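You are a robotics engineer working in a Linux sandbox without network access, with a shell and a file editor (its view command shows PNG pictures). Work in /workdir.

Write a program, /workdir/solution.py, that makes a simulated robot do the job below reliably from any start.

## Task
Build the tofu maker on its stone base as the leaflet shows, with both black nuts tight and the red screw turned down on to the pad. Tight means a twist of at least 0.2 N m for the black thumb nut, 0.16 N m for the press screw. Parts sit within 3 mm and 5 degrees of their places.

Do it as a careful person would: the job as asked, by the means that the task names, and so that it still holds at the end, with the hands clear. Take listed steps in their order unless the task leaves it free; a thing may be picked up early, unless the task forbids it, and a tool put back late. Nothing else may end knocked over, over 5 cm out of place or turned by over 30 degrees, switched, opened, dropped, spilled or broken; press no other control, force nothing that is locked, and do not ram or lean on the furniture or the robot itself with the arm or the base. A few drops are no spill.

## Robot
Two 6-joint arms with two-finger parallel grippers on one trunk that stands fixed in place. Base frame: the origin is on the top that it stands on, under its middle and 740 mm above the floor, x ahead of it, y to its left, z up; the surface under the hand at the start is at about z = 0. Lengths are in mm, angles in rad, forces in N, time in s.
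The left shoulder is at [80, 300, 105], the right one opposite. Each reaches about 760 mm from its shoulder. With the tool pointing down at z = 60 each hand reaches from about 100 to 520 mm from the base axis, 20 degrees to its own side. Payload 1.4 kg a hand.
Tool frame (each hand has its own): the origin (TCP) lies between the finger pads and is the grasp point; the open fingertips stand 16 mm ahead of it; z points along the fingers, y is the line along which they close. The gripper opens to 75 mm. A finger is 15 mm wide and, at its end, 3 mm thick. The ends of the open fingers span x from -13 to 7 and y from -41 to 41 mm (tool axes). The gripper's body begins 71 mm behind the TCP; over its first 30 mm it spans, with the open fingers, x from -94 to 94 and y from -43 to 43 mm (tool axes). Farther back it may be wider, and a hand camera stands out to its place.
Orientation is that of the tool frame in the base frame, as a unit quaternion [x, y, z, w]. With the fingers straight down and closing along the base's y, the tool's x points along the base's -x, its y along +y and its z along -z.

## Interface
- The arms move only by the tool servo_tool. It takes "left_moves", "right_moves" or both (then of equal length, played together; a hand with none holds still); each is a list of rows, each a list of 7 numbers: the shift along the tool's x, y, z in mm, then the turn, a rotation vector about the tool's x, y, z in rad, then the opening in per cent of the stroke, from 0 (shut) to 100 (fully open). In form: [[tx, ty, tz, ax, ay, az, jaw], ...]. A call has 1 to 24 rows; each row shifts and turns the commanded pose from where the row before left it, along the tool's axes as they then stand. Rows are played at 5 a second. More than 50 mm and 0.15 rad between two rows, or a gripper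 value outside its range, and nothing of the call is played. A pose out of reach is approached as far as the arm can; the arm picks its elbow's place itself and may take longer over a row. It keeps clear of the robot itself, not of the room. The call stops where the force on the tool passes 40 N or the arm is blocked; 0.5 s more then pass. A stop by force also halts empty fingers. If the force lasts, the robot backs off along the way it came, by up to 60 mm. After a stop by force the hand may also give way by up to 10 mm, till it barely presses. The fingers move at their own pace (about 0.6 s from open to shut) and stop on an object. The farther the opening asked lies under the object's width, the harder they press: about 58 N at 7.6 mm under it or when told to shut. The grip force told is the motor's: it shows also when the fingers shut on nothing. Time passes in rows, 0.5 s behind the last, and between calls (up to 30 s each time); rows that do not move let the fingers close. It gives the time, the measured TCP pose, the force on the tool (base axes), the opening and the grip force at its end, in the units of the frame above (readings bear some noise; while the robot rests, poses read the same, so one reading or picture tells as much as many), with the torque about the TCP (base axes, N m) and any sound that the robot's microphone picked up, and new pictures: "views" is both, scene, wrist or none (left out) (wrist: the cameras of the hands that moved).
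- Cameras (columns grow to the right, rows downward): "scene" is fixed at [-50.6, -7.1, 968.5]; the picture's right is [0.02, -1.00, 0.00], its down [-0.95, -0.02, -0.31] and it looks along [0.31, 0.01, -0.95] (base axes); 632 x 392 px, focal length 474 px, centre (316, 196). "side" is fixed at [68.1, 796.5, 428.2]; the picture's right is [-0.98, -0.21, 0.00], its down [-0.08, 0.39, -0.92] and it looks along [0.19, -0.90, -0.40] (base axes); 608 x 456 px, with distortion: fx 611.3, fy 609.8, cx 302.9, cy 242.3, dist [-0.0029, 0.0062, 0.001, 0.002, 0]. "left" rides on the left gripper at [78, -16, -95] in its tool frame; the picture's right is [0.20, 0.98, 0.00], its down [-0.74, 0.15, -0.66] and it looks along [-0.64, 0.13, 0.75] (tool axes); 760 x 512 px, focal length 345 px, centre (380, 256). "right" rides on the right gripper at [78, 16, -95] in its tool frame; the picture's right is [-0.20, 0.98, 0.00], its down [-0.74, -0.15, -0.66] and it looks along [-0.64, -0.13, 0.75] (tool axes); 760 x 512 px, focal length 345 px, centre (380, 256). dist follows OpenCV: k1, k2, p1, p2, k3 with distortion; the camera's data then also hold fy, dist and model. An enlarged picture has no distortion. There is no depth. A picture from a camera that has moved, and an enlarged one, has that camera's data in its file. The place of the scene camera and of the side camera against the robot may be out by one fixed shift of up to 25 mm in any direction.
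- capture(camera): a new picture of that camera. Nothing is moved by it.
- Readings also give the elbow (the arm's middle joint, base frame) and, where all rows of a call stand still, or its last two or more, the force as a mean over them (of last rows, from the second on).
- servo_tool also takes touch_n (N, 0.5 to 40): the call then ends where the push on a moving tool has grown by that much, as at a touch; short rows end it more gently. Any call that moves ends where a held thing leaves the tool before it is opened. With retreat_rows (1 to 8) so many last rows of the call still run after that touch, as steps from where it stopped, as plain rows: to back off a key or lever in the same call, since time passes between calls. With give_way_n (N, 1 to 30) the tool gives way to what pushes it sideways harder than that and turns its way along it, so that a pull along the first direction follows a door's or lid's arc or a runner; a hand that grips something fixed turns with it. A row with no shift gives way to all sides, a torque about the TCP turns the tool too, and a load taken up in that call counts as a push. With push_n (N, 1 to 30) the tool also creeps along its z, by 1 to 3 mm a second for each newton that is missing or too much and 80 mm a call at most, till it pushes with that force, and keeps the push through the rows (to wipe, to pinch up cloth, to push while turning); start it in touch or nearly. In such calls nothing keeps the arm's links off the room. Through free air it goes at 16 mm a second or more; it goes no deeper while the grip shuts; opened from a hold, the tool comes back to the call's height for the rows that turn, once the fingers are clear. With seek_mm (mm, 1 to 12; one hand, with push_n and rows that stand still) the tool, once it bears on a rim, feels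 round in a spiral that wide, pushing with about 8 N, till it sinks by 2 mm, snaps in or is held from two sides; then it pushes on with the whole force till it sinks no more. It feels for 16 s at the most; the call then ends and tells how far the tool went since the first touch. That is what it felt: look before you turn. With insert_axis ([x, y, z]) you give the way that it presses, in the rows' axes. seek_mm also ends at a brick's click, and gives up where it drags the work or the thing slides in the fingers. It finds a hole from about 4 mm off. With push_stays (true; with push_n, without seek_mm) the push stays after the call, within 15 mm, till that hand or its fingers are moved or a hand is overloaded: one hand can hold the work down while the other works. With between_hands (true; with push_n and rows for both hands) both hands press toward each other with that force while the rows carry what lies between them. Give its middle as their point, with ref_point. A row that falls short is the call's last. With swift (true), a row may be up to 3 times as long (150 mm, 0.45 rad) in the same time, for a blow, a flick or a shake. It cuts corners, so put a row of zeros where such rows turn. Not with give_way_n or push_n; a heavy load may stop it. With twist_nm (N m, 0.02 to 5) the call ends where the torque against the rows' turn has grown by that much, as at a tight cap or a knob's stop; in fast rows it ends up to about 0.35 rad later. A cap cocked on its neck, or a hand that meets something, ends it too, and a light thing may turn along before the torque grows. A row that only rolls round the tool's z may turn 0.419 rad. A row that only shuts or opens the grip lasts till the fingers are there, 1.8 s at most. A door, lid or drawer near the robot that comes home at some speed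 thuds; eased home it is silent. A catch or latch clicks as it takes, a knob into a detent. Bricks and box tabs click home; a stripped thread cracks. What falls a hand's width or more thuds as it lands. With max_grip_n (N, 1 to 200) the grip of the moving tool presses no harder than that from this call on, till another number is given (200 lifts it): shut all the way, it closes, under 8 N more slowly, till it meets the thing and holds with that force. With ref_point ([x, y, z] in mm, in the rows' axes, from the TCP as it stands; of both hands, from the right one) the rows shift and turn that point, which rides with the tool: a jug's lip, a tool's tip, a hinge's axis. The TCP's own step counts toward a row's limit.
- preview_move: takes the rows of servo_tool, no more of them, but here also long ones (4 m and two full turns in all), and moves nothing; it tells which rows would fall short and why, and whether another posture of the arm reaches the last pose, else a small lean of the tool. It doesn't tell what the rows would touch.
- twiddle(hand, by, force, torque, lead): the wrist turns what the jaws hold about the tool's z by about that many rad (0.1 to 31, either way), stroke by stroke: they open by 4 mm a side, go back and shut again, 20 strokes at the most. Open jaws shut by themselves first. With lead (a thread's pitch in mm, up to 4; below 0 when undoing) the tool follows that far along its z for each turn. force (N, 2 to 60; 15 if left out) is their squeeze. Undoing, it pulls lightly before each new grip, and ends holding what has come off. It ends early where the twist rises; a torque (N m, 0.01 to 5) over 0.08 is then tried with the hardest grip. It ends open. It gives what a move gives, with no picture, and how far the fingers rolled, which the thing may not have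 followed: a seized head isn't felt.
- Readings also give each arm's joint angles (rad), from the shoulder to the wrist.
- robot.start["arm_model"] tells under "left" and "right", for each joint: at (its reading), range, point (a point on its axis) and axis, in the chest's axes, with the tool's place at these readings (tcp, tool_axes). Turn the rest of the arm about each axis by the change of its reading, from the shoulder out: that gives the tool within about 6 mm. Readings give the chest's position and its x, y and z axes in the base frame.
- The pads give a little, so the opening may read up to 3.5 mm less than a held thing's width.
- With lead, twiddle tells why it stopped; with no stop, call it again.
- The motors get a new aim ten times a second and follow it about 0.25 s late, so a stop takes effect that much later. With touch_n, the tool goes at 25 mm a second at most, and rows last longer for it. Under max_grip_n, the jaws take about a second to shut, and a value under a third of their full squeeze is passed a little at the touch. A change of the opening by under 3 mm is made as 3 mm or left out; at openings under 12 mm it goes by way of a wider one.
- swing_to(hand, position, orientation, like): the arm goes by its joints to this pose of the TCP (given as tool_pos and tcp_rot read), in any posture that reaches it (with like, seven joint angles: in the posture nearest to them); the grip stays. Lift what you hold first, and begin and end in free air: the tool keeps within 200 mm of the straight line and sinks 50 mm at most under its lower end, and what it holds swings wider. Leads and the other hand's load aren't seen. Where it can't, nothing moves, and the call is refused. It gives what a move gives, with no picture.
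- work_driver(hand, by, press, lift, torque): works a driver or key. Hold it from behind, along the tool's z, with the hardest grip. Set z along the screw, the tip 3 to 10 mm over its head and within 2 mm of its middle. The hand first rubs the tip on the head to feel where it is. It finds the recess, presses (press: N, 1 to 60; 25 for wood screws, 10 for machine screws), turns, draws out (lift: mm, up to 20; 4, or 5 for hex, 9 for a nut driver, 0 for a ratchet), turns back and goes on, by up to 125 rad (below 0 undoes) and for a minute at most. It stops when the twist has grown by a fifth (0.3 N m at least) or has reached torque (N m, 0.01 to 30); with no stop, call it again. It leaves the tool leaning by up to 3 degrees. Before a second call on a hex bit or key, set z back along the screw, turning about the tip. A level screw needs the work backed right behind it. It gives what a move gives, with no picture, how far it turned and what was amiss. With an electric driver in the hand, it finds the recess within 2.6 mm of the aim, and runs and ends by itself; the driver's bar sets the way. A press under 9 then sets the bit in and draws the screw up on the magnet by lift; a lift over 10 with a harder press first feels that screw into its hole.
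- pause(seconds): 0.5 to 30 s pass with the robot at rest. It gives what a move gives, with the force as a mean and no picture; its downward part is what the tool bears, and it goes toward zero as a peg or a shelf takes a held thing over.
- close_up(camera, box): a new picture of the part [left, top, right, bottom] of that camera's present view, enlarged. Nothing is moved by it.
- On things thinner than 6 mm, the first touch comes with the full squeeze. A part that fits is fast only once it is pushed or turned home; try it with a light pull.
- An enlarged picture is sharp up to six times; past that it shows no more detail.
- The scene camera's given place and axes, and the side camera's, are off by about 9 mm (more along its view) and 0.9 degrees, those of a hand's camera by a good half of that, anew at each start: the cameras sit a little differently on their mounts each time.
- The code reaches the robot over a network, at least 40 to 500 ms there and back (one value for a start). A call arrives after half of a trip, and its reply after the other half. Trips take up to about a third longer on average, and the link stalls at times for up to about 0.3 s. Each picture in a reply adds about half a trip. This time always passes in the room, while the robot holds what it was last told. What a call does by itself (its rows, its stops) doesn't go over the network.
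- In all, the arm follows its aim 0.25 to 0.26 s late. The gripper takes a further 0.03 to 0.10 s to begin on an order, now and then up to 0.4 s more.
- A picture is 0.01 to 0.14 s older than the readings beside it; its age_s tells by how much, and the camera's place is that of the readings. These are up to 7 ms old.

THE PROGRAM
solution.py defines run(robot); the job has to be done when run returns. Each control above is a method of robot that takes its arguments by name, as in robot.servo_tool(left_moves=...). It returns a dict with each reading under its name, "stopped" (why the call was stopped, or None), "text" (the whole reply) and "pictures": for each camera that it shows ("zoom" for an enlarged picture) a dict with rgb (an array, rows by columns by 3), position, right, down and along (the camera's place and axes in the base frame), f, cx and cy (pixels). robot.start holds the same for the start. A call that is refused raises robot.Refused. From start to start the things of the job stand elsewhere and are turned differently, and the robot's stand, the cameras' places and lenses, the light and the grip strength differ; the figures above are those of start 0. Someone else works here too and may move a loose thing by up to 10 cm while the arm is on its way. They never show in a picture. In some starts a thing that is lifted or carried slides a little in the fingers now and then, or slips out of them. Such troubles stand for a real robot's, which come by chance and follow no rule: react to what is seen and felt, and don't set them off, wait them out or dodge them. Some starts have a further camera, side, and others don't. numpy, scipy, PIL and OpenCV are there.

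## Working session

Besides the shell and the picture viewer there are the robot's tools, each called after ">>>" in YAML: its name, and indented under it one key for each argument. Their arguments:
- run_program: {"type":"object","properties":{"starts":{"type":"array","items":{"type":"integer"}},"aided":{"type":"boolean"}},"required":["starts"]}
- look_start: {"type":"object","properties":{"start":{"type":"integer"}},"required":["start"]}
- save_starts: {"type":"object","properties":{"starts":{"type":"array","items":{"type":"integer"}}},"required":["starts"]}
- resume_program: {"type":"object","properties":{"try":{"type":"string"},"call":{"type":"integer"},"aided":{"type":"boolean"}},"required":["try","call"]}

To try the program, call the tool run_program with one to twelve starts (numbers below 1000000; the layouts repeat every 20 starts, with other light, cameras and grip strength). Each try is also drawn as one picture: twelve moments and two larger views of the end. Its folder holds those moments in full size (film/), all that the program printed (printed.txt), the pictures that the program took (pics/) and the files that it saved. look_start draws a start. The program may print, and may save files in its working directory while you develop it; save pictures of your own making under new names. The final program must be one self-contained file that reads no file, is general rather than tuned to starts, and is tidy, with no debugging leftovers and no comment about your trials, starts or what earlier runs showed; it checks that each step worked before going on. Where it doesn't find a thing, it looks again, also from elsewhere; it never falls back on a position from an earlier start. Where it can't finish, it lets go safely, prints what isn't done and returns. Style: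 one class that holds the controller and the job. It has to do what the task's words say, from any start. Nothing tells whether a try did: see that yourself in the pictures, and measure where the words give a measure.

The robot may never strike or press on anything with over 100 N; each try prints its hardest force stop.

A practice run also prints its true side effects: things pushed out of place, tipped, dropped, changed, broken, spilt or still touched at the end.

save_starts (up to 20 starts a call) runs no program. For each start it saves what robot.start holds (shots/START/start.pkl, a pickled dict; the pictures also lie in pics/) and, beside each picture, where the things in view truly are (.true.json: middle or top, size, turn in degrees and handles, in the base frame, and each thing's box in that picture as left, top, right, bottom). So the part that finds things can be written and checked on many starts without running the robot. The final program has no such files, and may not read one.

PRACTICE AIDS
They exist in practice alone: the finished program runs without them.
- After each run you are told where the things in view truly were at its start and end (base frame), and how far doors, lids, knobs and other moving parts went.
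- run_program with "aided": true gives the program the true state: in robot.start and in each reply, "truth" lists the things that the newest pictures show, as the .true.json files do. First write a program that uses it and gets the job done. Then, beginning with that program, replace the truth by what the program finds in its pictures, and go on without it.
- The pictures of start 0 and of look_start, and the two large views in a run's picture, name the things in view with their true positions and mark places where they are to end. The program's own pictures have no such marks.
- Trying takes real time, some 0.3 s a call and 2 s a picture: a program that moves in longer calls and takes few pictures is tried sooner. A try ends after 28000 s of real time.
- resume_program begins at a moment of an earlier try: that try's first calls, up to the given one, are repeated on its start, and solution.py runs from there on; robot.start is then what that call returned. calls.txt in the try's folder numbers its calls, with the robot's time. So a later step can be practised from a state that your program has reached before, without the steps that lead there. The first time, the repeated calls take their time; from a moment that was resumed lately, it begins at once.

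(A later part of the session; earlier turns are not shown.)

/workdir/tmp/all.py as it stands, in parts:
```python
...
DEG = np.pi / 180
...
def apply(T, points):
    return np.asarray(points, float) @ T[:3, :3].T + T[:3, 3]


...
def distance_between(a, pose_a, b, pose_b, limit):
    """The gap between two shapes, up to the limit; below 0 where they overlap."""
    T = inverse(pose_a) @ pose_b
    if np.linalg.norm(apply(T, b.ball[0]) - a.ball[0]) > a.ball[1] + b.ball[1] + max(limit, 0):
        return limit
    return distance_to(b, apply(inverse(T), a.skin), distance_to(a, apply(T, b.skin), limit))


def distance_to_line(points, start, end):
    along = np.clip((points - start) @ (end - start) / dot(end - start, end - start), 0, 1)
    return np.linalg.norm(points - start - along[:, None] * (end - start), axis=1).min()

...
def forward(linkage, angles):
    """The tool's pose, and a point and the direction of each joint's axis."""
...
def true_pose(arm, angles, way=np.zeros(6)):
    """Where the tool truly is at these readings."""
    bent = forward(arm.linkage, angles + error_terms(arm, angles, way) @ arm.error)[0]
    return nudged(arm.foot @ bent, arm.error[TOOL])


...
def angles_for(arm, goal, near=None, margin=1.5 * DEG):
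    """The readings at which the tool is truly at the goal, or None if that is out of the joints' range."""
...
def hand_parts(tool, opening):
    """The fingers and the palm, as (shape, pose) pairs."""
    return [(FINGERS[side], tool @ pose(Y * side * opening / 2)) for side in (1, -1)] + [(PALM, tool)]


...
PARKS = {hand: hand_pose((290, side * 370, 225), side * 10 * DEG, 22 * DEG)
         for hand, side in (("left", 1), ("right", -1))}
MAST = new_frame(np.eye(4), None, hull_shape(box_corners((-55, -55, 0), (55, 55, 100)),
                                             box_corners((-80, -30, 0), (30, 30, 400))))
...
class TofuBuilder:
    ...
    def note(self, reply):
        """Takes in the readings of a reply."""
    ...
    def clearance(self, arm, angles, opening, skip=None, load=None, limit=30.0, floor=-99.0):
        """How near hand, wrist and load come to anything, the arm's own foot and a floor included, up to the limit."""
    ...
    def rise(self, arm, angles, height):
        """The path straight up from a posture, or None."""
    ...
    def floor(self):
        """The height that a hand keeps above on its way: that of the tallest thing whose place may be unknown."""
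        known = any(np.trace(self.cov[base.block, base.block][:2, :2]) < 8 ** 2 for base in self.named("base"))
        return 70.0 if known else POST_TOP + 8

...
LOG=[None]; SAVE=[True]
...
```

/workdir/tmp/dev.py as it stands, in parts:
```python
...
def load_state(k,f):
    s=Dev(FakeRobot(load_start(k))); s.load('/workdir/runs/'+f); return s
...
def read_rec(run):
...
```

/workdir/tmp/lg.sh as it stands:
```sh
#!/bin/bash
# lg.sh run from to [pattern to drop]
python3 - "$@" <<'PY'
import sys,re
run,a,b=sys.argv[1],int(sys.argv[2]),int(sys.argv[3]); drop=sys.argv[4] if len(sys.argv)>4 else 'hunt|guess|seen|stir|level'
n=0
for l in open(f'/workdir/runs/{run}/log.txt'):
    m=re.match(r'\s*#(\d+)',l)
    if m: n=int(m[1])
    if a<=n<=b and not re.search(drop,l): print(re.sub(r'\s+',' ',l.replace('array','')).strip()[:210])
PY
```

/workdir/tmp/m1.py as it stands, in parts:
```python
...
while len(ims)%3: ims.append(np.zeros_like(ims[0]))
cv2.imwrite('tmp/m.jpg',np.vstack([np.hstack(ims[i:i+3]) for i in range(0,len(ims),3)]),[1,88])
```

```bash
cd /workdir && tmp/lg.sh 046_start312 8 82 'hunt|guess|stir|level|seen' | tail -90; sed -n 76,246p src/e_arm.py
```

```text
#21 held pad 0.81 op 26.7 grip 58.8 [-0.1 -0. 0.1 0.1 0.2 -0. ] (0 0 1 tilt73)
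#21 right at [227.1 -29.9 44.6] miss [-0.4 -0.4 0.6 0.3 0.5 -0. ] F [ 0.3 -0.2 1.3]
#22 held pad 0.81 op 26.7 grip 59.4 [-0.1 -0. 0.1 0. 0. -0. ] (1 0 -1 tilt74)
#22 right at [225.6 -31.1 35.2] miss [ 0.3 0.1 1.8 0.3 0.2 -0.5] F [-0.4 0.8 1.1]
#23 right at [226.1 -31.4 30.1] miss [-0.1 0.3 0.6 0.2 0.2 0.4] F [ 1.1 -0.1 0.2]
#24 held pad 0.80 op 26.7 grip 59.4 [-0. -0. 0.1 0. -0.1 -0. ] (1 1 -1 tilt74)
sunk [ 0.4 -0.4 -0.5 -0.3 -0.3 -0.3] [-0.2 1. -0.3]
#27 right at [242.6 -37.7 59.8] miss [-0.8 -1.5 0.4 0.1 -0.2 -0. ] F [-0.7 -0.1 -2.8]
#28 right at [243.3 -38.3 88.1] miss [-0.2 0.1 1.7 0. -0. 0. ] F [-0.6 0. -2.1]
#29 right at [243.3 -38.7 226.8] miss [ 0.5 -0.2 -1.8 0.2 -0. 0.1] F [-1.1 0.9 -3.4]
#30 right at [ 289.5 -369.5 225.7] miss [ 0.5 -0.5 -0.7 0.1 0.3 0.2] F [ 0.4 1.1 -1.4]
#31 left at [209.9 -13.8 224.4] miss [ 1.2 0.4 0.3 -0.2 0.3 0.1] F [-0.7 2.6 -3.3]
#32 left at [210.8 -13.7 112.1] miss [-1.4 2. -0.1 -0.1 0.2 -0. ] F [ 0.8 -3.5 0.9]
INSPECT pad 0.69 31 [ 3.2 0.7 -0.8 0.2 0.3 -0.2] [0.69]
#33 left at [186. -36.3 111.5] miss [-0.2 -0.4 -0.7 -0.1 -0. 0.2] F [-0.1 3.1 -0.9]
INSPECT pad 0.72 66 [ 3.2 1.1 0. 0.3 -0. -0.2] [0.72]
turn plan 0 [22.1, 18.7, 18.7, 21.2, 22.8, 22.6]
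UPSET pad right [ 193.3 -116.4 16. ] [-0. 0. -1.]
PICK right pad [212.9 -22.5 13. ]
#34 left at [185.5 -38.9 224.7] miss [-0.1 2.6 0.4 0.5 -0.1 -0.4] F [ 0.1 1.5 -2.5]
#35 left at [289.9 370.7 225.7] miss [ 0. -0.7 -0.7 -0.1 0.3 0.1] F [ 1.2 -0.2 2.2]
TROUBLE 35 the right arm finds no clear way
turn plan 0 [27.1, 27.9, 26.8, 30.0, 28.4, 31.1]
UPSET pad right [187.4 8. 16. ] [ 0. 0. -1.]
PICK right pad [212.9 -22.5 13. ]
TROUBLE 35 the right arm finds no clear way
turn plan 0 [39.2, 37.9]
UPSET pad left [229.9 89.2 16. ] [-0. 0. -1.]
PICK left pad [212.9 -22.5 13. ]
#36 left at [202.5 -6.3 223.3] miss [-2.2 0.9 2.4 -0.5 0. 0. ] F [-0.3 0.4 1.2]
#37 left at [198. -4.9 65.1] miss [ 2.6 0.7 -0.8 0.1 0.1 -0.3] F [ 0.8 -0.1 2.2]
#38 left at [202.5 -10.8 43.1] miss [ 1.3 0.1 -0.4 0.3 0.1 0. ] F [-1. -0.9 1.7]
#39 left at [215.8 -21.3 21.7] miss [ 1. -1.1 1.3 -0.1 0.1 -0.3] F [-1.7 5.2 0.8]
#41 held pad 0.82 op 27.1 grip 59.1 [-0.7 0.1 0.4 -0. 0.3 0.1] (1 -0 4 tilt91)
#41 left at [215.6 -18.3 51.4] miss [ 0.8 -2.7 4.8 -1.1 -0.5 0.1] F [-0.3 0.1 -1.9]
#42 left at [217.2 -16.2 221. ] miss [-0.9 -1.9 4.3 -0.7 -0.4 0.1] F [-1.3 2.9 -3.3]
#43 left at [292.4 369.9 229.8] miss [-2.2 0.2 -4.6 -0.2 1. -0.1] F [ 3.5 -0.9 1.5]
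TROUBLE 43 the left arm finds no clear way
#44 left at [213.4 -19.1 226.4] miss [ 1.3 -3. 3.4 -0.9 -0.4 -0. ] F [-0.4 2.3 -1.9]
#45 held pad 0.81 op 26.7 grip 58.6 [-0. -0. 0.1 -0.2 4.4 -0.3] (2 1 2 tilt95) SLID
#45 left at [212.9 -21.9 36.4] miss [ 0.9 -0.9 2.4 -0.5 -0.4 -0.1] F [-0.2 0. 1.9]
#46 held pad 0.74 op 26.7 grip 59.3 [ 0.1 -0. -0. -0.1 -0.6 -0.1] (0 -1 2 tilt91)
#46 left at [213.7 -19. 24.7] miss [ 1.4 -2.5 3.9 -0.9 -0.7 0. ] F [ 1. -2.7 -0.7]
#47 held pad 0.73 op 26.7 grip 59.0 [-0.1 -0. 0.1 -0.1 0.2 -0.1] (1 -1 2 tilt91)
#47 left at [213. -21.9 29.1] miss [ 1.3 -0.2 -0.3 0.3 -0.1 0.2] F [-1.2 0.7 -1.2]
#48 held pad 0.85 op 26.7 grip 59.1 [-0.1 -0. 0.1 -0. 0.3 -0.1] (1 -1 1 tilt90)
#48 left at [215.9 -21.7 29. ] miss [-1. -0.1 0.1 -0.1 -0.1 0.1] F [-2. 1.5 -0.5]
#49 left at [214.9 -20.3 22.1] miss [-0.5 -1.6 2.5 -0.7 0.1 -0.2] F [0.9 0.9 2.5]
#50 held pad 0.78 op 26.7 grip 58.6 [-0. 0. 0.1 -0.1 -0.1 -0.1] (0 -0 1 tilt90)
sunk [ 0.7 1.4 0.2 0.6 -0.2 0.4] [0.7 1.5 2.2]
#53 left at [196.7 -5.3 48.5] miss [-0. 1. -1.5 0.6 0.5 0. ] F [ 1.4 -1.6 0.1]
#54 left at [196.9 -6.8 79.9] miss [-0.9 1.3 -1.4 0.4 0.1 0.1] F [-1.1 -1.1 -1.3]
#55 left at [199.4 -6.3 116.9] miss [-1.9 -0.2 -1.1 0.7 0.2 -0.3] F [-1.2 0.6 -1.4]
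#56 left at [210.6 -15.5 117.3] miss [-1.6 0.6 -0.8 0.2 0. -0.1] F [-1.4 1.6 -0.8]
INSPECT pad 0.72 34 [ 0.8 2.1 -2.2 0.2 0.4 -0.3] [0.72]
#57 left at [249.3 11.5 115.1] miss [ 0.9 -2.1 2.1 -0.5 -0.3 0.2] F [-2.7 1.3 -1.7]
#58 left at [252.1 8.2 105.5] miss [-0.6 0.7 0.6 0.3 0.1 -0.1] F [ 0.2 -1.1 1.1]
INSPECT pad 0.65 54 [ 0.2 2.9 -0.5 0.1 0.2 -0.5] [0.65, 0.63]
turn plan 0 [44.8, 38.4, 32.4, 38.4, 38.1, 39.4]
UPSET pad left [228.4 47.1 16. ] [ 0. -0. -1.]
PICK left pad [213.1 -19.4 12.8]
#59 left at [251.4 7.3 127.3] miss [-0.2 0.4 3.1 0. 0.1 -0. ] F [ 0.8 0. -1.8]
#60 left at [200.1 -1.4 132.3] miss [-0.9 -0.1 -2.1 0.4 0.3 0.1] F [ 1.1 -2.6 2.8]
#61 left at [199.7 -3.1 67.3] miss [-0.7 2.6 -1.5 0.4 -0.1 -0.2] F [0.4 0.1 1.7]
#62 left at [204.7 -6.5 46.4] miss [-0.1 0.5 -1.3 0.1 -0.1 -0.1] F [-0.9 0.1 1.2]
#63 left at [216.1 -17.6 25. ] miss [-0. 0.2 0.5 0.3 0.1 0.1] F [-1.4 2.1 -0.1]
#65 held pad 0.87 op 27.1 grip 58.6 [-0.7 0.1 0.5 -0. -0.1 -0.1] (1 -1 3 tilt91)
#65 left at [215.9 -15.3 56.2] miss [ 1.5 -2.4 4. -0.9 -0.4 0. ] F [ 0.1 -0.8 -3.2]
#66 left at [216.4 -13.1 129.7] miss [ 0.4 -1.9 1.8 -0.4 -0.3 -0.1] F [-0.8 0.9 -2.8]
#67 left at [218.7 36.1 130.1] miss [ 1.3 2.2 1.5 0.7 -0.4 -0.3] F [-0.2 3.8 -2.4]
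#68 held pad 0.77 op 27.1 grip 58.7 [ 0.2 -0. -0.3 0.1 0.5 -0. ] (-1 1 2 tilt163)
#68 left at [218. 34.3 34.2] miss [ 2.8 3.3 2.1 0.8 -0. -0. ] F [0.2 0.6 1.1]
#69 held pad 0.79 op 27.1 grip 58.9 [ 0.1 -0. -0.2 0.1 0.2 -0. ] (1 2 1 tilt163)
#69 left at [218.1 36.5 26.3] miss [ 0.8 0.9 0.9 0.5 -0.1 -0.2] F [0.1 0.2 0.3]
#70 held pad 0.76 op 27.1 grip 59.2 [ 0.1 0. -0.1 0.1 0.2 -0.1] (0 0 2 tilt163)
#70 left at [219. 38.9 25.6] miss [ 0.6 -0.5 1.4 -0.3 -0.2 0.2] F [-0.4 -1.7 -1.2]
#71 left at [220.7 38.8 20.5] miss [-0.7 -0.2 0.7 0.2 0. -0.1] F [-0.2 1.7 1.3]
#72 left at [220.7 38.8 20.2] miss [-0.7 -0.4 -3.4 0.2 0.2 -0.1] F [0.6 0.7 2.4]
#73 held pad 0.76 op 27.1 grip 58.7 [ 0. 0. -0.1 0.1 0.2 -0.1] (-0 1 1 tilt163)
sunk [ 0.7 -0. 1. 0.1 -0.5 0.1] [0.5 0.7 2.2]
#76 left at [208.1 24.2 50. ] miss [-1.5 0.2 -0.5 -0.1 0.3 0.1] F [ 0.1 2.7 -0.7]
#77 left at [208. 23. 79.] miss [-0.8 0.8 1. -0.2 -0.4 0.1] F [-0.6 -0.9 -0.6]
#78 left at [209.8 23.4 116.3] miss [-1.1 -0. -2.8 0.5 0.2 -0. ] F [ 0.2 -2.1 -0.7]
#79 left at [225.4 59.5 114. ] miss [-1.4 0.1 -0.3 -0.1 0.1 0.1] F [ 1.3 -3. 1.2]
INSPECT pad 0.72 34 [-2.5 -4. -1.5 0. 0.2 -0. ] [0.72]
#80 left at [198.4 42.3 110.7] miss [ 0.9 -1.3 -0.7 -0. -0.1 0.2] F [ 1.4 -1.5 1. ]
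INSPECT pad 0.76 74 [-2.6 -3.9 -1.5 -0. 0.1 0.3] [0.76]
#81 left at [197.3 43.2 226. ] miss [ 0.6 -1.4 -0.9 -0.1 0.2 -0.1] F [-0.8 0.3 -1.3]
#82 left at [290.3 369.6 224.5] miss [-0.1 0.5 0.5 0.3 0.1 0.2] F [ 2.3 -2.2 0.9]
FOLLOW pad [226.6 43.5 17.3] [ 0.2 -0. -1. ]
def read_joints(reply, hand):
    return np.array(reply[hand + "_joint angles"])[JOINTS]


def new_arm(start, hand):
    """Angles are as read, way is each joint's last direction, and tried holds the poses used in the present step."""
    tool = new_frame(read_pose(start, hand))
    error = np.zeros(len(ERROR_SIGMA))
    error[BACKLASH] = np.array([-0.1, 0, 0, -0.02, -0.07, -0.02]) * DEG
    return SimpleNamespace(
        hand=hand, linkage=new_linkage(start, hand), tool=tool, command=tool.local, error=error, foot=np.eye(4),
        camera=new_frame(inverse(tool.local) @ camera_pose(start["pictures"][hand]), tool),
        fingers=[new_frame(np.eye(4), tool, FINGERS[side], 1.5) for side in (1, -1)],
        palm=new_frame(np.eye(4), tool, PALM, 2.0), lens=new_frame(np.eye(4), tool, LENSES[hand]),
        angles=read_joints(start, hand), way=np.zeros(6), lag=LAG_START, lag_cov=np.diag(LAG_SIGMA ** 2),
        jaw=STROKE, opening=STROKE, force=np.zeros(3), torque=np.zeros(3), held=None, tried=[])


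def limbs_of(arm):
    """A generous shape round a whole arm as it stands, in the base frame."""
    joints = np.vstack([forward(arm.linkage, arm.angles)[1], apply(arm.tool.local, [(-40, 0, -70), (60, 0, -110)])])
    sizes = (60, 65, 65, 65, 65, 65, 55, 35)
    lumps = [box_corners(joint - size, joint + size) for joint, size in zip(joints, sizes)]
    return hull_shape(*(np.vstack(pair) for pair in zip(lumps, lumps[1:])))


def error_terms(arm, angles, way):
    """The matrix that turns an arm's error terms into joint angle errors."""
    T, points, axes = forward(arm.linkage, angles)
    load = dot(cross(apply(T, (-44, 0, -90)) - points, -Z), axes) / 300
    return np.hstack([np.eye(6), np.diag(way), np.diag(load), np.eye(6), np.zeros((6, 12))])


def foot_error(arm):
    """The motion, in the base frame, by which the whole arm is set off."""
    R = turn(arm.error[FOOT][3:])
    home, bent = (forward(arm.linkage, arm.linkage.at + way * arm.error[OFFSET])[0][:3, 3] for way in (0, 1))
    return pose(home + arm.error[FOOT][:3] - R @ bent, R)


def set_error(arm, error):
    arm.error = error
    arm.foot = foot_error(arm)
    arm.tool.local = true_pose(arm, arm.angles, arm.way)


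def true_pose(arm, angles, way=np.zeros(6)):
    """Where the tool truly is at these readings."""
    bent = forward(arm.linkage, angles + error_terms(arm, angles, way) @ arm.error)[0]
    return nudged(arm.foot @ bent, arm.error[TOOL])


def error_effect(arm):
    """How the tool's true pose, along its own axes, changes with the arm's error terms."""
    terms = error_terms(arm, arm.angles, arm.way)
    now = forward(arm.linkage, arm.angles + terms @ arm.error)
    home = forward(arm.linkage, arm.linkage.at + arm.error[OFFSET])
    effect = jacobian(*now) @ terms
    effect[:3, OFFSET] -= jacobian(*home)[:3]
    effect[:, FOOT] = np.eye(6)
    effect[:3, FOOT][:, 3:] = cross(np.eye(3), now[0][:3, 3] - home[0][:3, 3]).T
    effect = np.kron(np.eye(2), arm.tool.local[:3, :3].T) @ effect
    effect[:, TOOL] = np.eye(6)
    return effect


def angles_for(arm, goal, near=None, margin=1.5 * DEG):
    """The readings at which the tool is truly at the goal, or None if that is out of the joints' range."""
    if near is None:
        offset = goal[:3, 3] - arm.linkage.point[0]
        bearing = np.arctan2(offset[1], offset[0])
        twist = wrap(np.arctan2(-goal[1, 0], -goal[0, 0]) - bearing)
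        senses = np.sign(arm.linkage.axis[[0, 5], 2])
        near = np.array([bearing * senses[0], 0.4, 1.5, 1.0, np.pi / 2, twist * senses[1]])
    angles = solve_joints(arm.linkage, inverse(arm.foot) @ goal @ inverse(nudged(np.eye(4), arm.error[TOOL])), near)
    if angles is None:
        return None
    angles = angles - error_terms(arm, angles - arm.error[OFFSET], np.zeros(6)) @ arm.error
    return angles if joint_room(arm, angles) > margin else None


def joint_room(arm, angles):
    return min((angles - arm.linkage.range[:, 0]).min(), (arm.linkage.range[:, 1] - angles).min())


def path_through(arm, poses, near):
    """The readings for each of a row of poses, or None if one is out of reach."""
    path = [near]
    for goal in poses:
        path.append(angles_for(arm, goal, path[-1]))
        if path[-1] is None:
            return None


def straight(start, goal, step=15.0, angle=0.1):
    """Poses along the straight way to the goal, at most a step and an angle apart."""
    way = gap(start, goal)
    count = int(max(np.linalg.norm(way[:3]) / step, np.linalg.norm(way[3:]) / angle)) + 1
    shares = np.arange(1, count + 1) / count
    return [pose(start[:3, 3] + way[:3] * s, turn(way[3:] * s) @ start[:3, :3]) for s in shares]


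def nearest_on(poses, place):
    """The pose along a row of poses that is nearest to a given one."""
    fine = poses[:1] + [step for a, b in zip(poses, poses[1:]) for step in straight(a, b, 0.5, 0.004)]
    return min(fine, key=lambda step: np.linalg.norm(gap(step, place) * (1, 1, 1, 200, 200, 200)))


def paced(arm, path, pace):
    """The path at one entry a row: pace mm a row at the most, easing in and out."""
    poses = [forward(arm.linkage, angles)[0] for angles in path]
    steps = np.array([gap(a, b) for a, b in zip(poses, poses[1:])])
    rows = np.maximum(np.linalg.norm(steps[:, :3], axis=1) / pace, np.linalg.norm(steps[:, 3:], axis=1) / 0.12)
    run = np.r_[0, np.cumsum(rows + 1e-6)]
    rates = np.ones(int(np.ceil(run[-1])) + (2 if run[-1] > 1.5 else 0))
    if len(rates) > 3:
        rates[0], rates[-2:] = 0.45, (0.6, 0.25)
    marks = np.cumsum(rates) / rates.sum() * run[-1]
    return np.column_stack([np.interp(marks, run, column) for column in np.asarray(path).T])


def strain(arm, point, force):
    """How far the joints' aims must lie beyond the joints for the hand to press with a force (N) at a point."""
    _, points, axes = forward(arm.linkage, arm.angles)
    return dot(cross(point - points, force), axes) / STIFFNESS


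def lag_terms(arm, angles, way):
    """The matrix that turns an arm's lag terms into how far the aims lie beyond the joints."""
    shifts = np.linalg.lstsq(jacobian(*forward(arm.linkage, angles)), np.eye(6, 3), rcond=1e-5)[0]
    return np.hstack([np.diag(way), np.eye(6), np.clip(shifts, -DEG, DEG)])


def slack_aim(arm, angles):
    """The aims that leave the joints at these readings with no strain."""
    return angles + lag_terms(arm, angles, np.zeros(6)) @ arm.lag


def learn_lag(arm, before, aim, last_step):
    """Learns from where the joints came to rest in free air, and from those that stuck under more than their band."""
    moved = (np.abs(arm.angles - before) > 0.4 * DEG) & (np.abs(last_step) > 0.05 * DEG)
    pull = aim - slack_aim(arm, arm.angles)
    told = moved | (np.abs(pull) > 1.6 * arm.lag[BAND])
    terms = lag_terms(arm, arm.angles, np.where(moved, np.sign(last_step), 1.6 * np.sign(pull)))[told]
    surprise = (aim - arm.angles)[told] - terms @ arm.lag
    cov = arm.lag_cov + np.diag(LAG_DRIFT ** 2) * min(0.1 + np.abs(arm.angles - before).max(), 1)
    gain = cov @ terms.T @ np.linalg.inv(terms @ cov @ terms.T + np.diag((DEG ** 2 + surprise ** 2) / 16))
    arm.lag, arm.lag_cov = arm.lag + gain @ surprise, cov - gain @ terms @ cov


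def present_aim(arm):
    """The joint aims of the commanded pose."""
    aim = solve_joints(arm.linkage, arm.command, arm.angles)
    return arm.angles if aim is None else aim


def aims_for(arm, path):
    """The joint aims that make the joints follow the path in spite of friction and backlash."""
    band = arm.lag[BAND]
    lag = np.clip(present_aim(arm) - slack_aim(arm, arm.angles), -2 * band, 2 * band)
    before, way, aims = arm.angles + arm.error[BACKLASH] * arm.way, arm.way.copy(), []
    for angles in path:
        step = angles - before
        moving = np.abs(step) > 0.02 * DEG
        way = np.where(moving, np.sign(step), way)
        firm = np.clip(0.7 + np.abs(angles - arm.angles) / (2 * DEG), 0, 1) * band
        lag = np.where(moving, way * np.where(firm < band, np.maximum(lag * way, firm), firm), lag)
        before = np.where(moving, angles, before)
        aims.append(slack_aim(arm, angles) - arm.error[BACKLASH] * way + lag)
    return aims
```

```bash
cd /workdir && pkill -f t5.py; grep -h "FOUND screw\|DROP screw\|MOVE screw" runs/03[3-9]*/log.txt runs/04[0-3]*/log.txt | sed 's/array//g' | tr -s ' ' | cut -c1-170 | head -50; grep -l "DROP screw" runs/*/log.txt; cat > tmp/m2.py <<'E'
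import sys,cv2,numpy as np
run=sys.argv[1]; x0,y0,x1,y1=map(int,sys.argv[2].split(',')); ims=[]
for n in sys.argv[3:]:
    im=cv2.imread(f'runs/{run}/o{int(n):04d}.jpg')[y0:y1,x0:x1]; im=cv2.resize(im,None,fx=480/im.shape[1],fy=480/im.shape[1],interpolation=cv2.INTER_CUBIC); cv2.putText(im,n,(5,20),0,0.7,(0,255,255),2); ims.append(im)
while len(ims)%3: ims.append(np.zeros_like(ims[0]))
cv2.imwrite('tmp/m.jpg',np.vstack([np.hstack(ims[i:i+3]) for i in range(0,len(ims),3)]),[1,88])
E
python3 tmp/m2.py 046_start8 270,130,490,320 214 235 238 239 240 241 244 187 188
```

```text
DROP screw 0 [363.7 -32.4 61.8]
FOUND screw [281.3 113.4 37.2] z axis [-0.35, -0.9, -0.25] 0.66 (1 -0 8 tilt105)
DROP screw 0 [ 318. -133.9 73.5]
DROP screw 0 [357.1 -69.8 83. ]
FOUND screw [ 147.3 -130.2 19.7] z axis [1.0, -0.06, -0.0] 0.67 (1 1 9 tilt90)
DROP screw 2 [370.9 348.2 79.2]
FOUND screw [298.8 333. 20.3] z axis [0.02, 1.0, 0.01] 0.59 (-0 -0 10 tilt90)
DROP screw 1 [340.9 107.8 93.9]
FOUND screw [191.7 86.2 19.9] z axis [0.93, 0.36, -0.0] 0.65 (4 2 0 tilt90)
DROP screw 1 [363.1 170.4 89.6]
DROP screw 0 [335.3 -88.2 105.6]
MOVE screw left 39 0.0 [-3. 0. 66.] None
MOVE screw left 39 0.0 [-3. 0. 66.] None
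DROP screw [329.4 343.1 138.5]
FOUND screw [328.6 343.6 25.7] z axis [-0.09, 0.31, 0.95] 0.63 (0 -1 6 tilt18)
MOVE screw left 39 0.0 [-3. 0. 66.] None
MOVE screw left 39 0.0 [-3. 0. 66.] None
MOVE screw left 39 0.0 [-3. 0. 66.] None
MOVE screw right 43.7 35.0 [ 0. 12.3 71.3] (([358.5, -18.1, 19.4]), ([-1., 0., 0.]))
MOVE screw left 39 0.0 [-2.6 -1.5 66. ] None
MOVE screw left 39 0.0 [-3. 0. 66.] None
DROP screw [316. 276.2 200.3]
FOUND screw [388.9 417.5 70.3] z axis [-0.0, -0.0, -1.0] 0.67 (-1 -1 0 tilt180)
MOVE screw left 9.4 35.0 [ 0. 11.5 26.9] (([218. , 170.5, 19.4]), ([-0., -1., 0.]))
MOVE screw left 43.7 35.0 [ 0. 12.9 62.8] (([308.1, -33.8, 19.4]), ([-0.9, -0.4, 0. ]))
MOVE screw left 39 0.0 [-2.6 -1.5 66. ] None
MOVE screw left 39 0.0 [-3. 0. 66.] None
MOVE screw right 39 0.0 [-3. 0. 66.] None
MOVE screw left 39 0.0 [-3. 0. 66.] None
MOVE screw left 39 0.0 [-3. 0. 66.] None
MOVE screw right 39 0.0 [-3. 0. 66.] None
MOVE screw left 39 0.0 [-3. 0. 66.] None
MOVE screw left 39 0.0 [-3. 0. 66.] None
runs/033_start0/log.txt
runs/033_start1/log.txt
runs/033_start10/log.txt
runs/033_start2/log.txt
runs/033_start3/log.txt
runs/033_start4/log.txt
runs/033_start9/log.txt
runs/034_start10/log.txt
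runs/034_start9/log.txt[ WARN:0@0.082] global loadsave.cpp:275 findDecoder imread_('runs/046_start8/o0187.jpg'): can't open/read file: check file path/integrity
Traceback (most recent call last):
  File "/workdir/tmp/m2.py", line 4, in <module>
    im=cv2.imread(f'runs/{run}/o{int(n):04d}.jpg')[y0:y1,x0:x1]; im=cv2.resize(im,None,fx=480/im.shape[1],fy=480/im.shape[1],interpolation=cv2.INTER_CUBIC); cv2.putText(im,n,(5,20),0,0.7,(0,255,255),2); ims.append(im)
       ~~~~~~~~~~~~~~~~~~~~~~~~~~~~~~~~~~~~~~~~~~~^^^^^^^^^^^^^
TypeError: 'NoneType' object is not subscriptable
```

View /workdir/tmp/m.jpg

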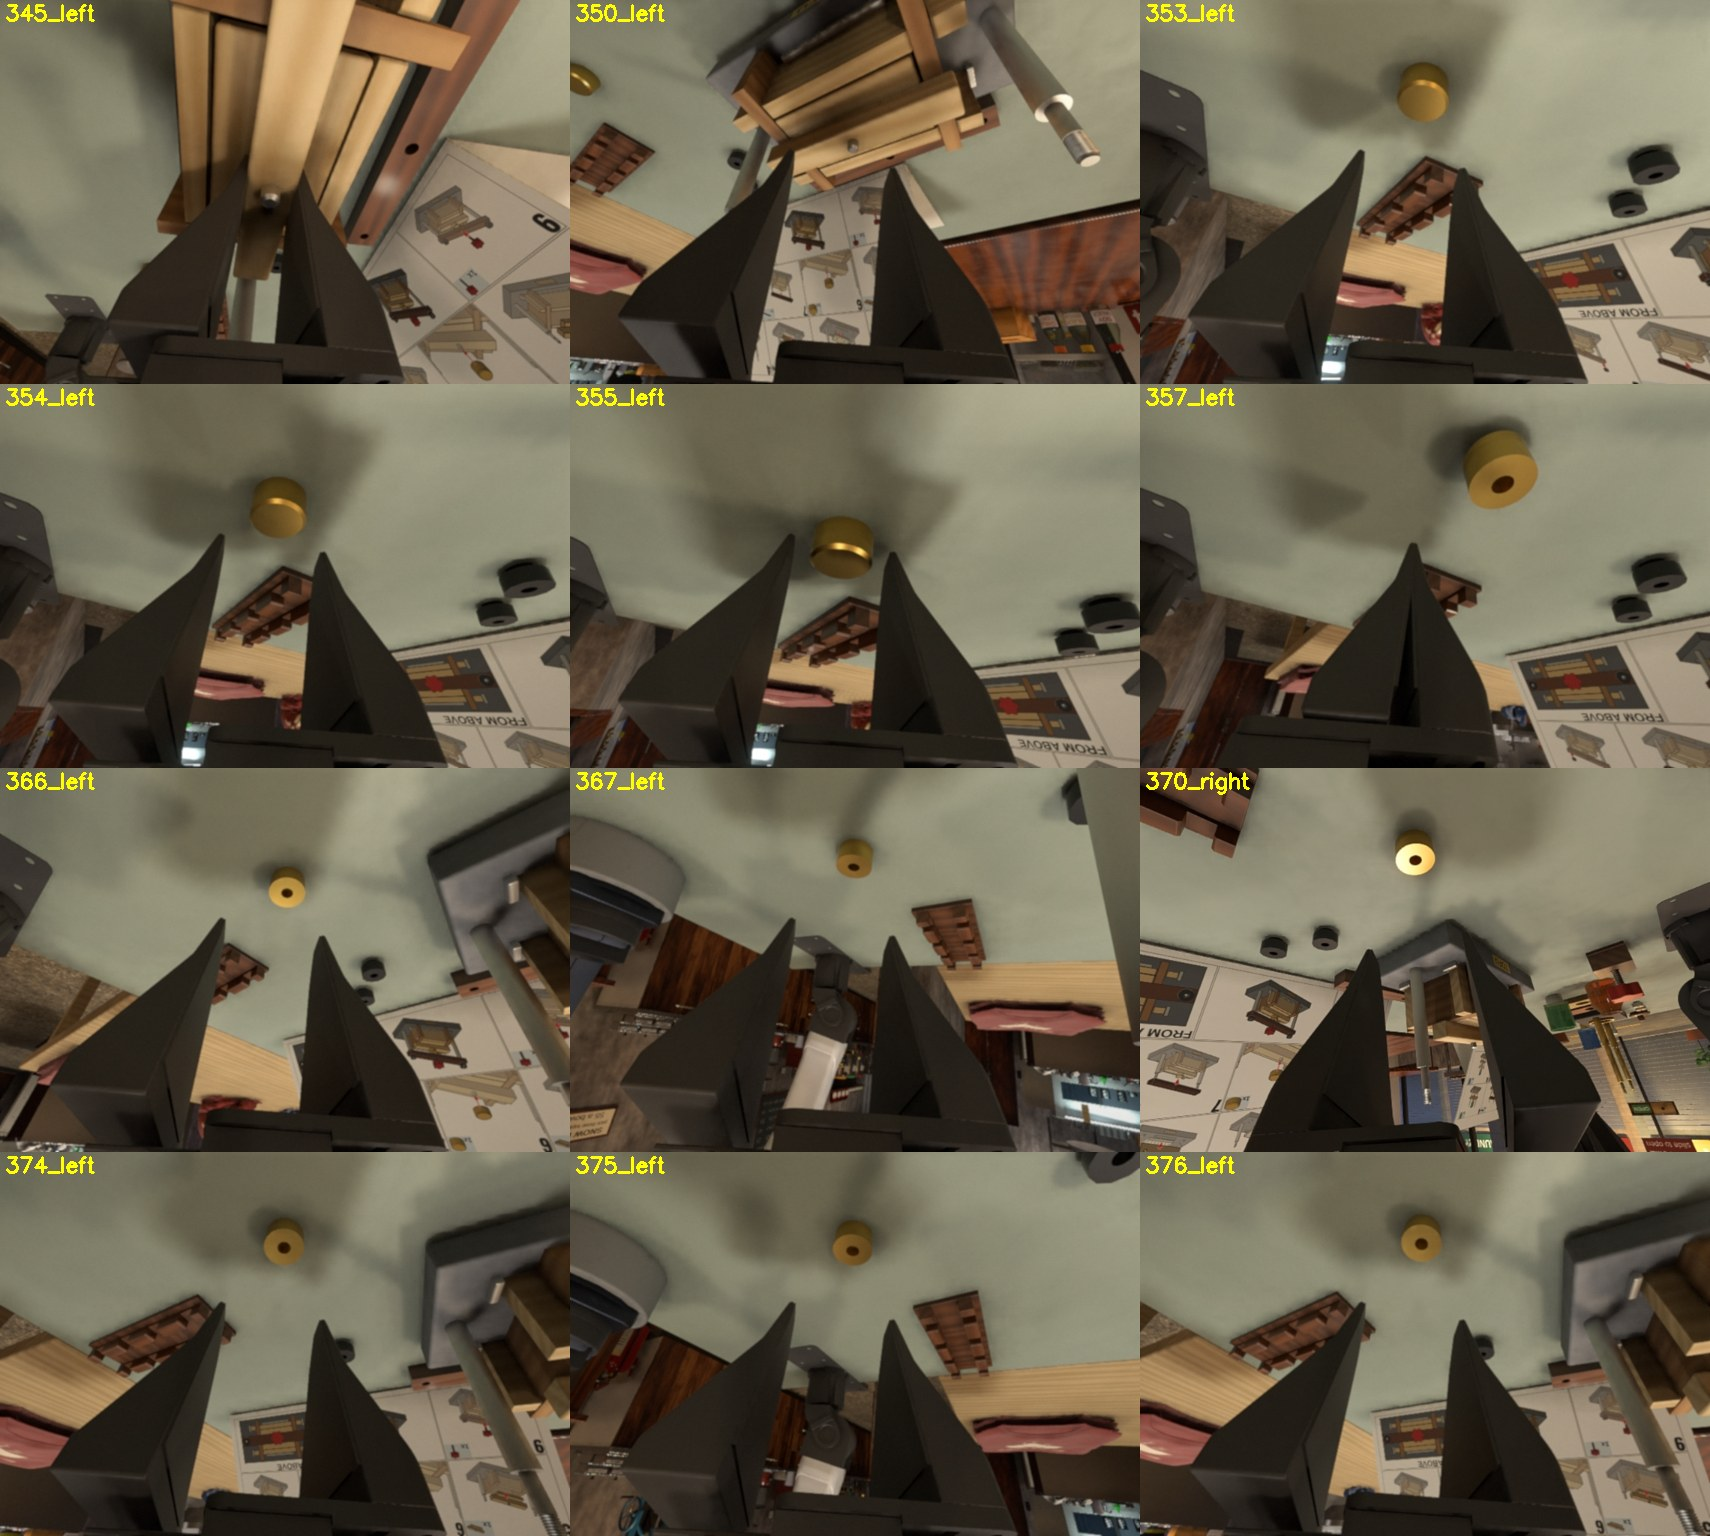

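```bash
cd /workdir && python3 tmp/m2.py 046_start8 270,130,490,320 214 235 238 239 240 241 244 186 188 || python3 tmp/m2.py 046_start8 270,130,490,320 214 235 238 239 240 241; tmp/lg.sh 046_start8 172 189 'hunt|guess|stir|level| at ' | cut -c1-190
```

```text
#173 held nut 0.75 op 22.9 grip 59.8 [0.1 0. 0. 0.1 0. 0. ] (-0 -0 1 tilt164)
#173 t=460.4 cpu0.3 seen B92(-0 -1 -0) Bd69(1 0 -0) P70(0 -0 -0) L89(-0 -1 0) S81(0 -1 0) S75(-0 -1 0) N79(1 0 0) Pd80(1 -1 -0)
#174 held nut 0.74 op 22.9 grip 60.0 [ 0.1 -0. -0.1 0. -0.1 0.1] (0 0 1 tilt164)
#174 t=461.9 cpu0.3 seen B94(-0 -1 -0) Bd65(1 0 -0) P70(0 -0 -0) L92(-0 -1 0) S71(-0 -1 0) S78(-0 -1 0) N79(1 0 0) Pd79(1 -1 -0)
#175 held nut 0.75 op 22.9 grip 60.2 [ 0. -0. -0. -0. -0. 0.] (0 0 1 tilt164)
#175 t=463.4 cpu0.3 seen B90(-0 -1 -0) Bd67(1 0 -0) P73(0 -0 -0) L93(-0 -1 0) S73(-0 -1 -0) S78(-0 -1 0) N78(1 0 0) Pd80(1 -1 -0)
#176 held nut 0.74 op 22.9 grip 59.8 [ 0. -0. -0.1 -0. -0.1 0. ] (0 -1 2 tilt164)
#176 t=464.9 cpu0.3 seen B92(-0 -1 -0) Bd73(1 0 -0) P73(0 -0 -0) L92(-0 -1 0) S69(-0 -1 -0) S78(-0 -1 0) N78(1 0 0) Pd81(1 -1 -0)
#178 held nut 0.73 op 22.9 grip 59.7 [ 0. -0. -0. 0. 0. 0.] (0 -1 1 tilt164)
#178 t=467.7 cpu0.3 seen Bd72(1 0 -0) P75(0 -0 -0) L93(-0 -1 0) S69(-0 -1 -0) S79(-0 -1 0) N78(1 0 0) Pd79(1 -1 -0)
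sunk [-0.4 0. -0.1 0.1 0.2 -0. ] [-1.1 -0.5 0.8]
#186 t=487.1 cpu0.5 seen B77(-0 -1 -0) Bm84(1 -0 -0) Bd74(1 0 -0) P93(0 -0 -0) L80(-0 -1 0) L77(-0 -1 0) S75(0 -1 0) S73(-0 -1 0) Sc59(0 -1 0) N73! N94(1 0 0) Pd77(1 -1 -0)
INSPECT nut 0.79 39 [-5.4 -0.4 -1.1 0. 0.1 0.2] [0.79]
#188 t=492.8 cpu0.4 seen B80(0 -0 -0) Bm85(1 -0 -0) P91(0 -0 -0) L79(-0 -1 0) L74(-0 -1 0) S73(0 -1 0) S81(-0 -1 0) N73! N84(1 0 0) Pd89(1 -1 -0)
INSPECT nut 0.85 79 [-5.9 -0.7 -0.1 -0.2 0.1 0.1] [0.85]
#188 t=492.8 cpu0.3 seen B81(0 -0 -0) Bm86(1 -0 -0) P91(0 -0 -0) L80(-0 -1 0) L74(-0 -1 0) S74(0 -1 0) S81(-0 -1 0) N91(-4 -1 1 tilt164) N84(1 0 0) Pd90(1 -1 -0)
FOLLOW nut [ 277.3 -125.5 0.9] [ 0. -0. 1.]
```

View /workdir/tmp/m.jpg

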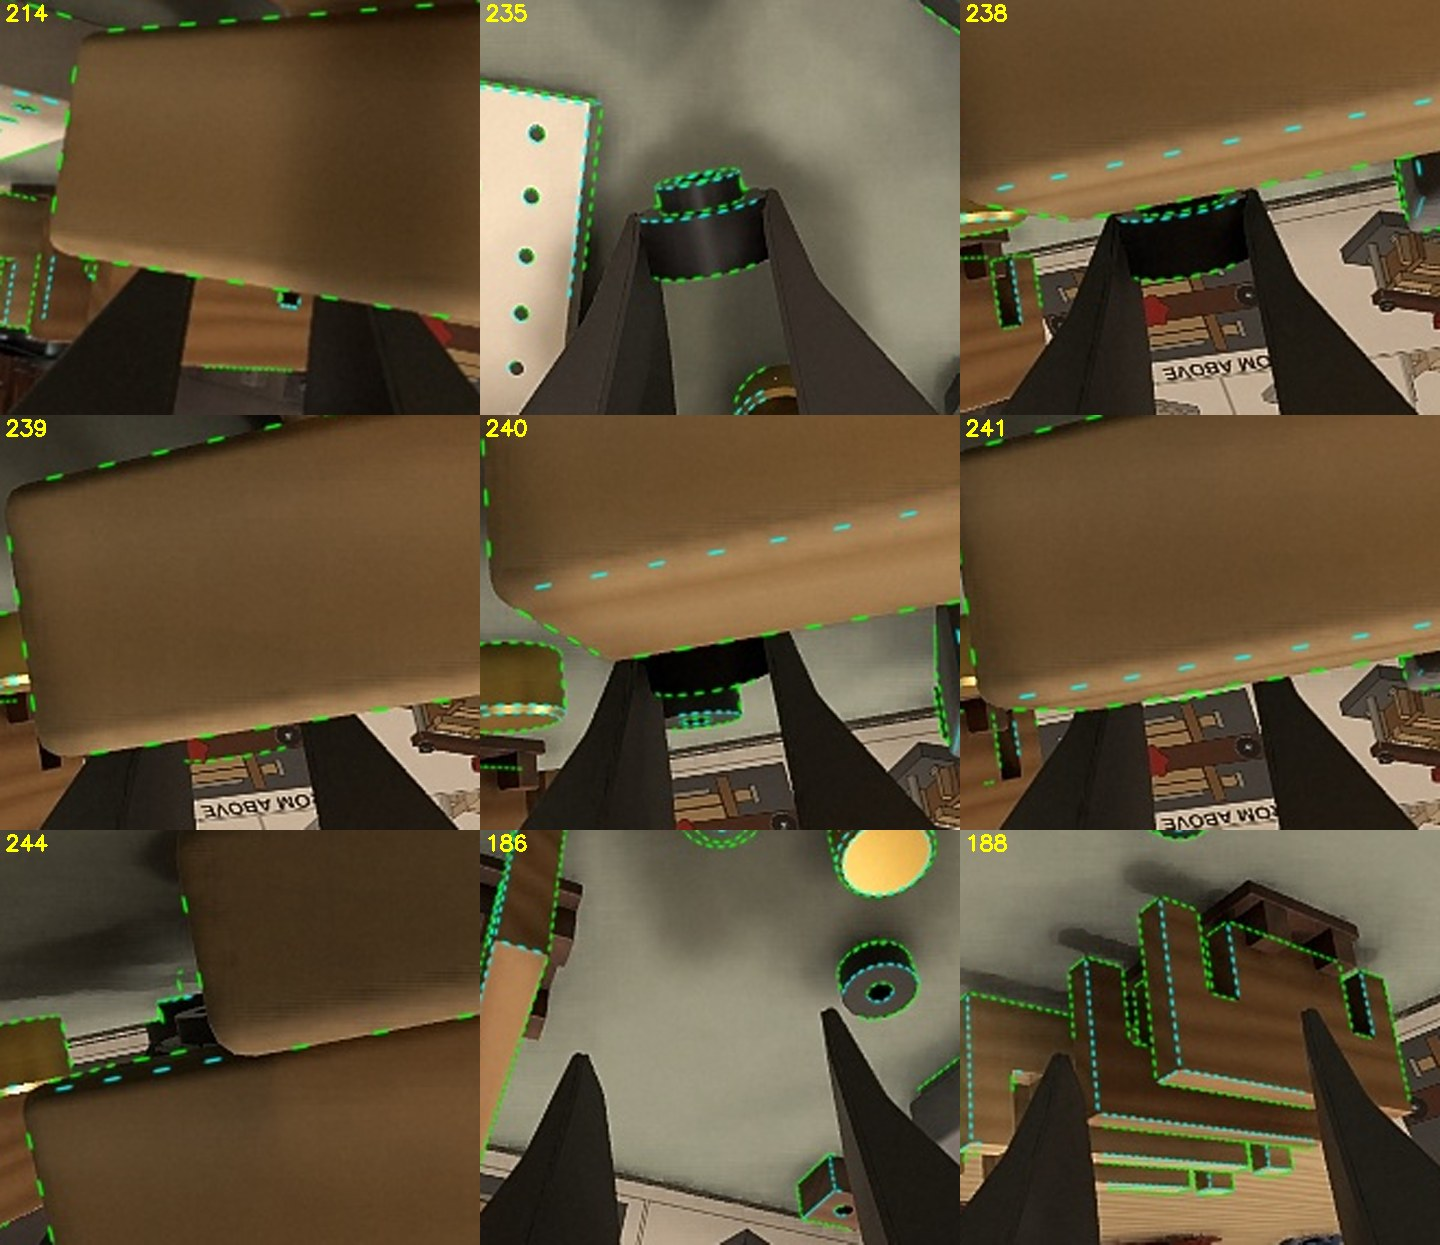

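```bash
cd /workdir && ls runs/046_start8/s*.pkl; grep -n "def support" -A14 src/d_fit.py; grep -n "def outline" -A42 src/d_fit.py; cat > tmp/t18.py <<'E'
from dev import *
SAVE[0]=False; LOG[0]=open('/dev/null','w')
s=load_state(0,'046_start8/s0188.pkl'); rec=read_rec('046_start8'); s.note(rec[248][2]); arm=s.right
print(arm.tool.local.round(2), arm.angles/DEG, arm.linkage.range.T/DEG)
def parts(angles):
    T = true_pose(arm, angles)
    parts = hand_parts(T, 32) + [(arm.lens.shape, T)]
    joints = apply(arm.foot, forward(arm.linkage, angles)[1])
    skins = [apply(place, shape.skin) for shape, place in parts]
    skin, foot = np.vstack(skins), joints[0] * (1, 1, 0)
    return np.array([np.hypot(*skins[2].T[:2]).min() - 78, distance_to_line(skin, foot, foot + Z * joints[1, 2]) - 70,distance_to_line(skin, *joints[1:3]) - 57, min(distance_between(MAST.shape,MAST.local,sh,p,99) for sh,p in parts), s.clearance(arm,angles,32,None,None,99,s.floor())])
print('now',parts(arm.angles))
goal=angles_for(arm,PARKS['right'])
for h in (0,100,125,150,175,200,225,250,275,300):
    up=s.rise(arm,arm.angles,h)
    print(h,None if up is None else (up[-1]/DEG,parts(up[-1])))
    down=s.rise(arm,goal,h)
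    if up and down: print('     across',np.array([parts(a) for a in np.linspace(up[-1],down[-1],20)]).min(0))
E
python3 tmp/t18.py
```

```text
runs/046_start8/s0062.pkl
runs/046_start8/s0188.pkl
164:def support(found):
165-    """How much of the expected edge length lies on image edges: (share, amount)."""
166-    hits = total = 0.0
167-    for seen in found:
168-        close = np.exp(-0.5 * (seen.offset / (seen.sigma[:, None] + 0.5)) ** 2)
169-        hits += seen.weight @ (np.sqrt(seen.strength) * close).max(1)
170-        total += seen.weight.sum()
171-    return hits / max(total, 1e-6), hits
172-
173-
174-def fit(views, bodies, blockers, frames, prior, widest=10.0, homes=None):
175-    """Moves the frames so that the bodies' edges meet the pictures' edges; gives their new covariance."""
176-    homes = homes or [frame.local for frame in frames]
177-    hessian = prior_weight = np.linalg.inv(prior)
178-    play = None
78:def outline(view, body, blockers):
79-    """The edge pieces of a body that a view should show, and how they lie in it."""
80-    s = body.shape
81-    T, camera = world(body), world(view.frame)
82-    toward = unit(apply(inverse(T), camera[:3, 3]) - s.point)
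83-    front_a, front_b = dot(s.face_a, toward), dot(s.face_b, toward)
84-    middle = unit(s.face_a + s.face_b)
85-    across = unit(cross(s.tangent, toward))
86-    tube = s.kind == TUBE
87-    crease = ~tube & (front_a > 0) & (front_b > 0)
88-    limb = tube | (s.kind == CONVEX) & ((front_a > 0) != (front_b > 0))
89-    across *= np.where(tube, middle[:, 0], np.where(dot(across, middle) < 0, -1, 1))[:, None]
90-    inset = np.where(tube, 0, s.radius / (1 + dot(s.face_a, s.face_b)))[:, None] * (s.face_a + s.face_b)
91-    local = s.point - inset + s.radius[:, None] * np.where(crease[:, None], middle, across)
92-    to_camera = inverse(camera) @ T
93-    points = apply(to_camera, local)
94-    pixel = project(view, points)
95-    run = project(view, points + s.tangent @ to_camera[:3, :3].T * 0.1) - pixel
96-    length = np.linalg.norm(run, axis=1) * 10 * s.length
97-    keep = np.flatnonzero((crease | limb) & (points[:, 2] > 15) & (length > 0.5)
98-                          & (pixel > 3).all(1) & (pixel < view.size - 4).all(1))
99-    surface = np.where(tube[:, None], local, s.point)
100-    keep = keep[~hidden(apply(T, surface[keep]), camera[:3, 3], blockers + view.hands, body)]
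101-    along = unit(run[keep])
102-    normal = along[:, ::-1] * [1, -1]
103-    outward = project(view, points[keep] + across[keep] @ to_camera[:3, :3].T * 0.1) - pixel[keep]
104-    normal *= np.where(dot(normal, outward) < 0, -1, 1)[:, None]
105-    blur_mm = np.where(crease, 0.15 + 0.5 * s.radius, 0.12)[keep]
106-    return SimpleNamespace(view=view, body=body, index=keep, local=local[keep], pixel=pixel[keep], along=along,
107-                           normal=normal, length=length[keep], limb=limb[keep],
108-                           sigma=np.hypot(0.3, blur_mm * view.f / points[keep, 2]),
109-                           weight=(s.weight * np.where(crease, 0.5, 1) * np.minimum(length / 5, 1))[keep])
110-
111-
112-def find_edges(seen, reach):
113-    """Adds to each piece the strongest image edges within reach along its normal."""
114-    steps = np.arange(-reach - 1, reach + 2, dtype=float)
115-    sideways = np.array([-0.36, -0.12, 0.12, 0.36]) * np.minimum(seen.length, 14)[:, None]
116-    spots = (seen.pixel[:, None, None] + steps[:, None, None] * seen.normal[:, None, None]
117-             + sideways[:, None, :, None] * seen.along[:, None, None])
118-    gx, gy = (sample(slope, spots).mean(2) for slope in seen.view.slopes)
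119-    level = sample(seen.view.smooth, spots[:, :, 1]).mean(2)
120-    nx, ny = seen.normal[:, 0, None, None], seen.normal[:, 1, None, None]
--
152:def outlines(views, bodies, blockers):
153-    found = [outline(view, body, blockers) for view in views for body in bodies]
154-    return [seen for seen in found if len(seen.index)]
155-
156-
157-def look_for(views, bodies, blockers, reach):
158-    found = outlines(views, bodies, blockers)
159-    for seen in found:
160-        find_edges(seen, reach)
161-    return found
162-
163-
164-def support(found):
165-    """How much of the expected edge length lies on image edges: (share, amount)."""
166-    hits = total = 0.0
167-    for seen in found:
168-        close = np.exp(-0.5 * (seen.offset / (seen.sigma[:, None] + 0.5)) ** 2)
169-        hits += seen.weight @ (np.sqrt(seen.strength) * close).max(1)
170-        total += seen.weight.sum()
171-    return hits / max(total, 1e-6), hits
172-
173-
174-def fit(views, bodies, blockers, frames, prior, widest=10.0, homes=None):
175-    """Moves the frames so that the bodies' edges meet the pictures' edges; gives their new covariance."""
176-    homes = homes or [frame.local for frame in frames]
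177-    hessian = prior_weight = np.linalg.inv(prior)
178-    play = None
179-    while play is None or play > 0.3:
180-        found = outlines(views, bodies, blockers)
181-        if not found:
182-            break
183-        rows = np.vstack([sensitivity(seen, frames) for seen in found])
184-        leeway = 1 + 2 * np.sqrt(dot(rows @ prior, rows))
185-        play = min(widest, np.percentile(leeway, 95)) if play is None else play * (0.7 if play > 3 else 0.5)
186-        for seen in found:
187-            find_edges(seen, int(2.5 * play) + 3)
188-        offset, strength, sigma, weight = (np.concatenate([getattr(seen, key) for seen in found])
189-                                           for key in ("offset", "strength", "sigma", "weight"))
190-        home = np.concatenate([between(frame.local, start) for frame, start in zip(frames, homes)])
191-        step, leeway = np.zeros(rows.shape[1]), np.minimum(leeway, play)
192-        for shrink in (1.0, 1.0, 0.85, 0.85, 0.7, 0.6):
193-            width = np.hypot(sigma + 0.2, leeway * shrink)[:, None]
194-            odds = strength * np.exp(-0.5 * ((offset - (rows @ step)[:, None]) / width) ** 2)
[[ -0.5   0.2   0.8 219. ]
 [  0.1   1.   -0.2  -3. ]
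 [ -0.8   0.   -0.6  74.8]
 [  0.    0.    0.    1. ]] [ 78.8  17.2 105.2  66.2 144.9  95.5] [[-148.  -88.    2.  -88.    2. -118.]
 [ 173.  118.  175.   88.  178.  118.]]
now [-14.5 212.5 175.4  19.7 -23.3]
0 (array([ 78.8,  17.2, 105.2,  66.2, 144.9,  95.5]), array([-14.5, 212.5, 175.4,  19.7, -23.3]))
     across [-14.5 140.9  70.3  19.7 -23.3]
100 (array([ 78.8,  15.7, 101.2,  71.7, 144.9,  95.5]), array([-14.5, 213.3, 173.6,  17.7, -14.5]))
     across [-14.5 141.7  70.3  17.7 -14.5]
125 (array([ 78.8,  14.7,  96.7,  77.1, 144.9,  95.4]), array([-14.5, 216.2, 170.9,  20.5, -14.5]))
     across [-14.5 142.2  70.3  20.5 -14.5]
150 (array([ 78.8,  14.2,  91.6,  82.7, 144.9,  95.4]), array([-14.5, 221.3, 166.7,  23.8, -14.5]))
     across [-14.5 142.4  70.   23.8 -14.5]
175 (array([ 79.3,  11.5,  89.8,  84.2, 146.1,  96.4]), array([-19.6, 225.3, 165.5,  28.2, -19.6]))
     across [-19.6 142.4  69.9  28.2 -19.6]
200 (array([ 80.2,   6.4,  91.5,  81.5, 148.5,  98.2]), array([-27.1, 228.2, 168.9,  20.4, -27.1]))
     across [-27.1 142.4  70.2  20.4 -27.1]
225 (array([ 80.7,   4.4,  88.9,  82.9, 149.9,  98.9]), array([-30.3, 235.4, 167.9,  16.8, -30.3]))
     across [-30.3 142.4  70.2  16.8 -30.3]
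250 (array([ 81.2,   2.8,  86. ,  84.2, 151.2,  99.5]), array([-33.4, 243.9, 166.1,  13.4, -33.4]))
     across [-33.4 153.4  73.1  13.4 -33.4]
275 (array([ 81.7,   1.6,  82.8,  85.2, 152.7, 100. ]), array([-36.2, 253.8, 163.9,  10.3, -36.2]))
     across [-36.2 165.   75.7  10.3 -36.2]
300 (array([ 82.7,  -2.4,  84.1,  80.6, 155.6, 100.4]), array([-39.4, 262.7, 168.4,   5. , -39.4]))
     across [-39.4 176.7  78.1   5.  -39.4]
```

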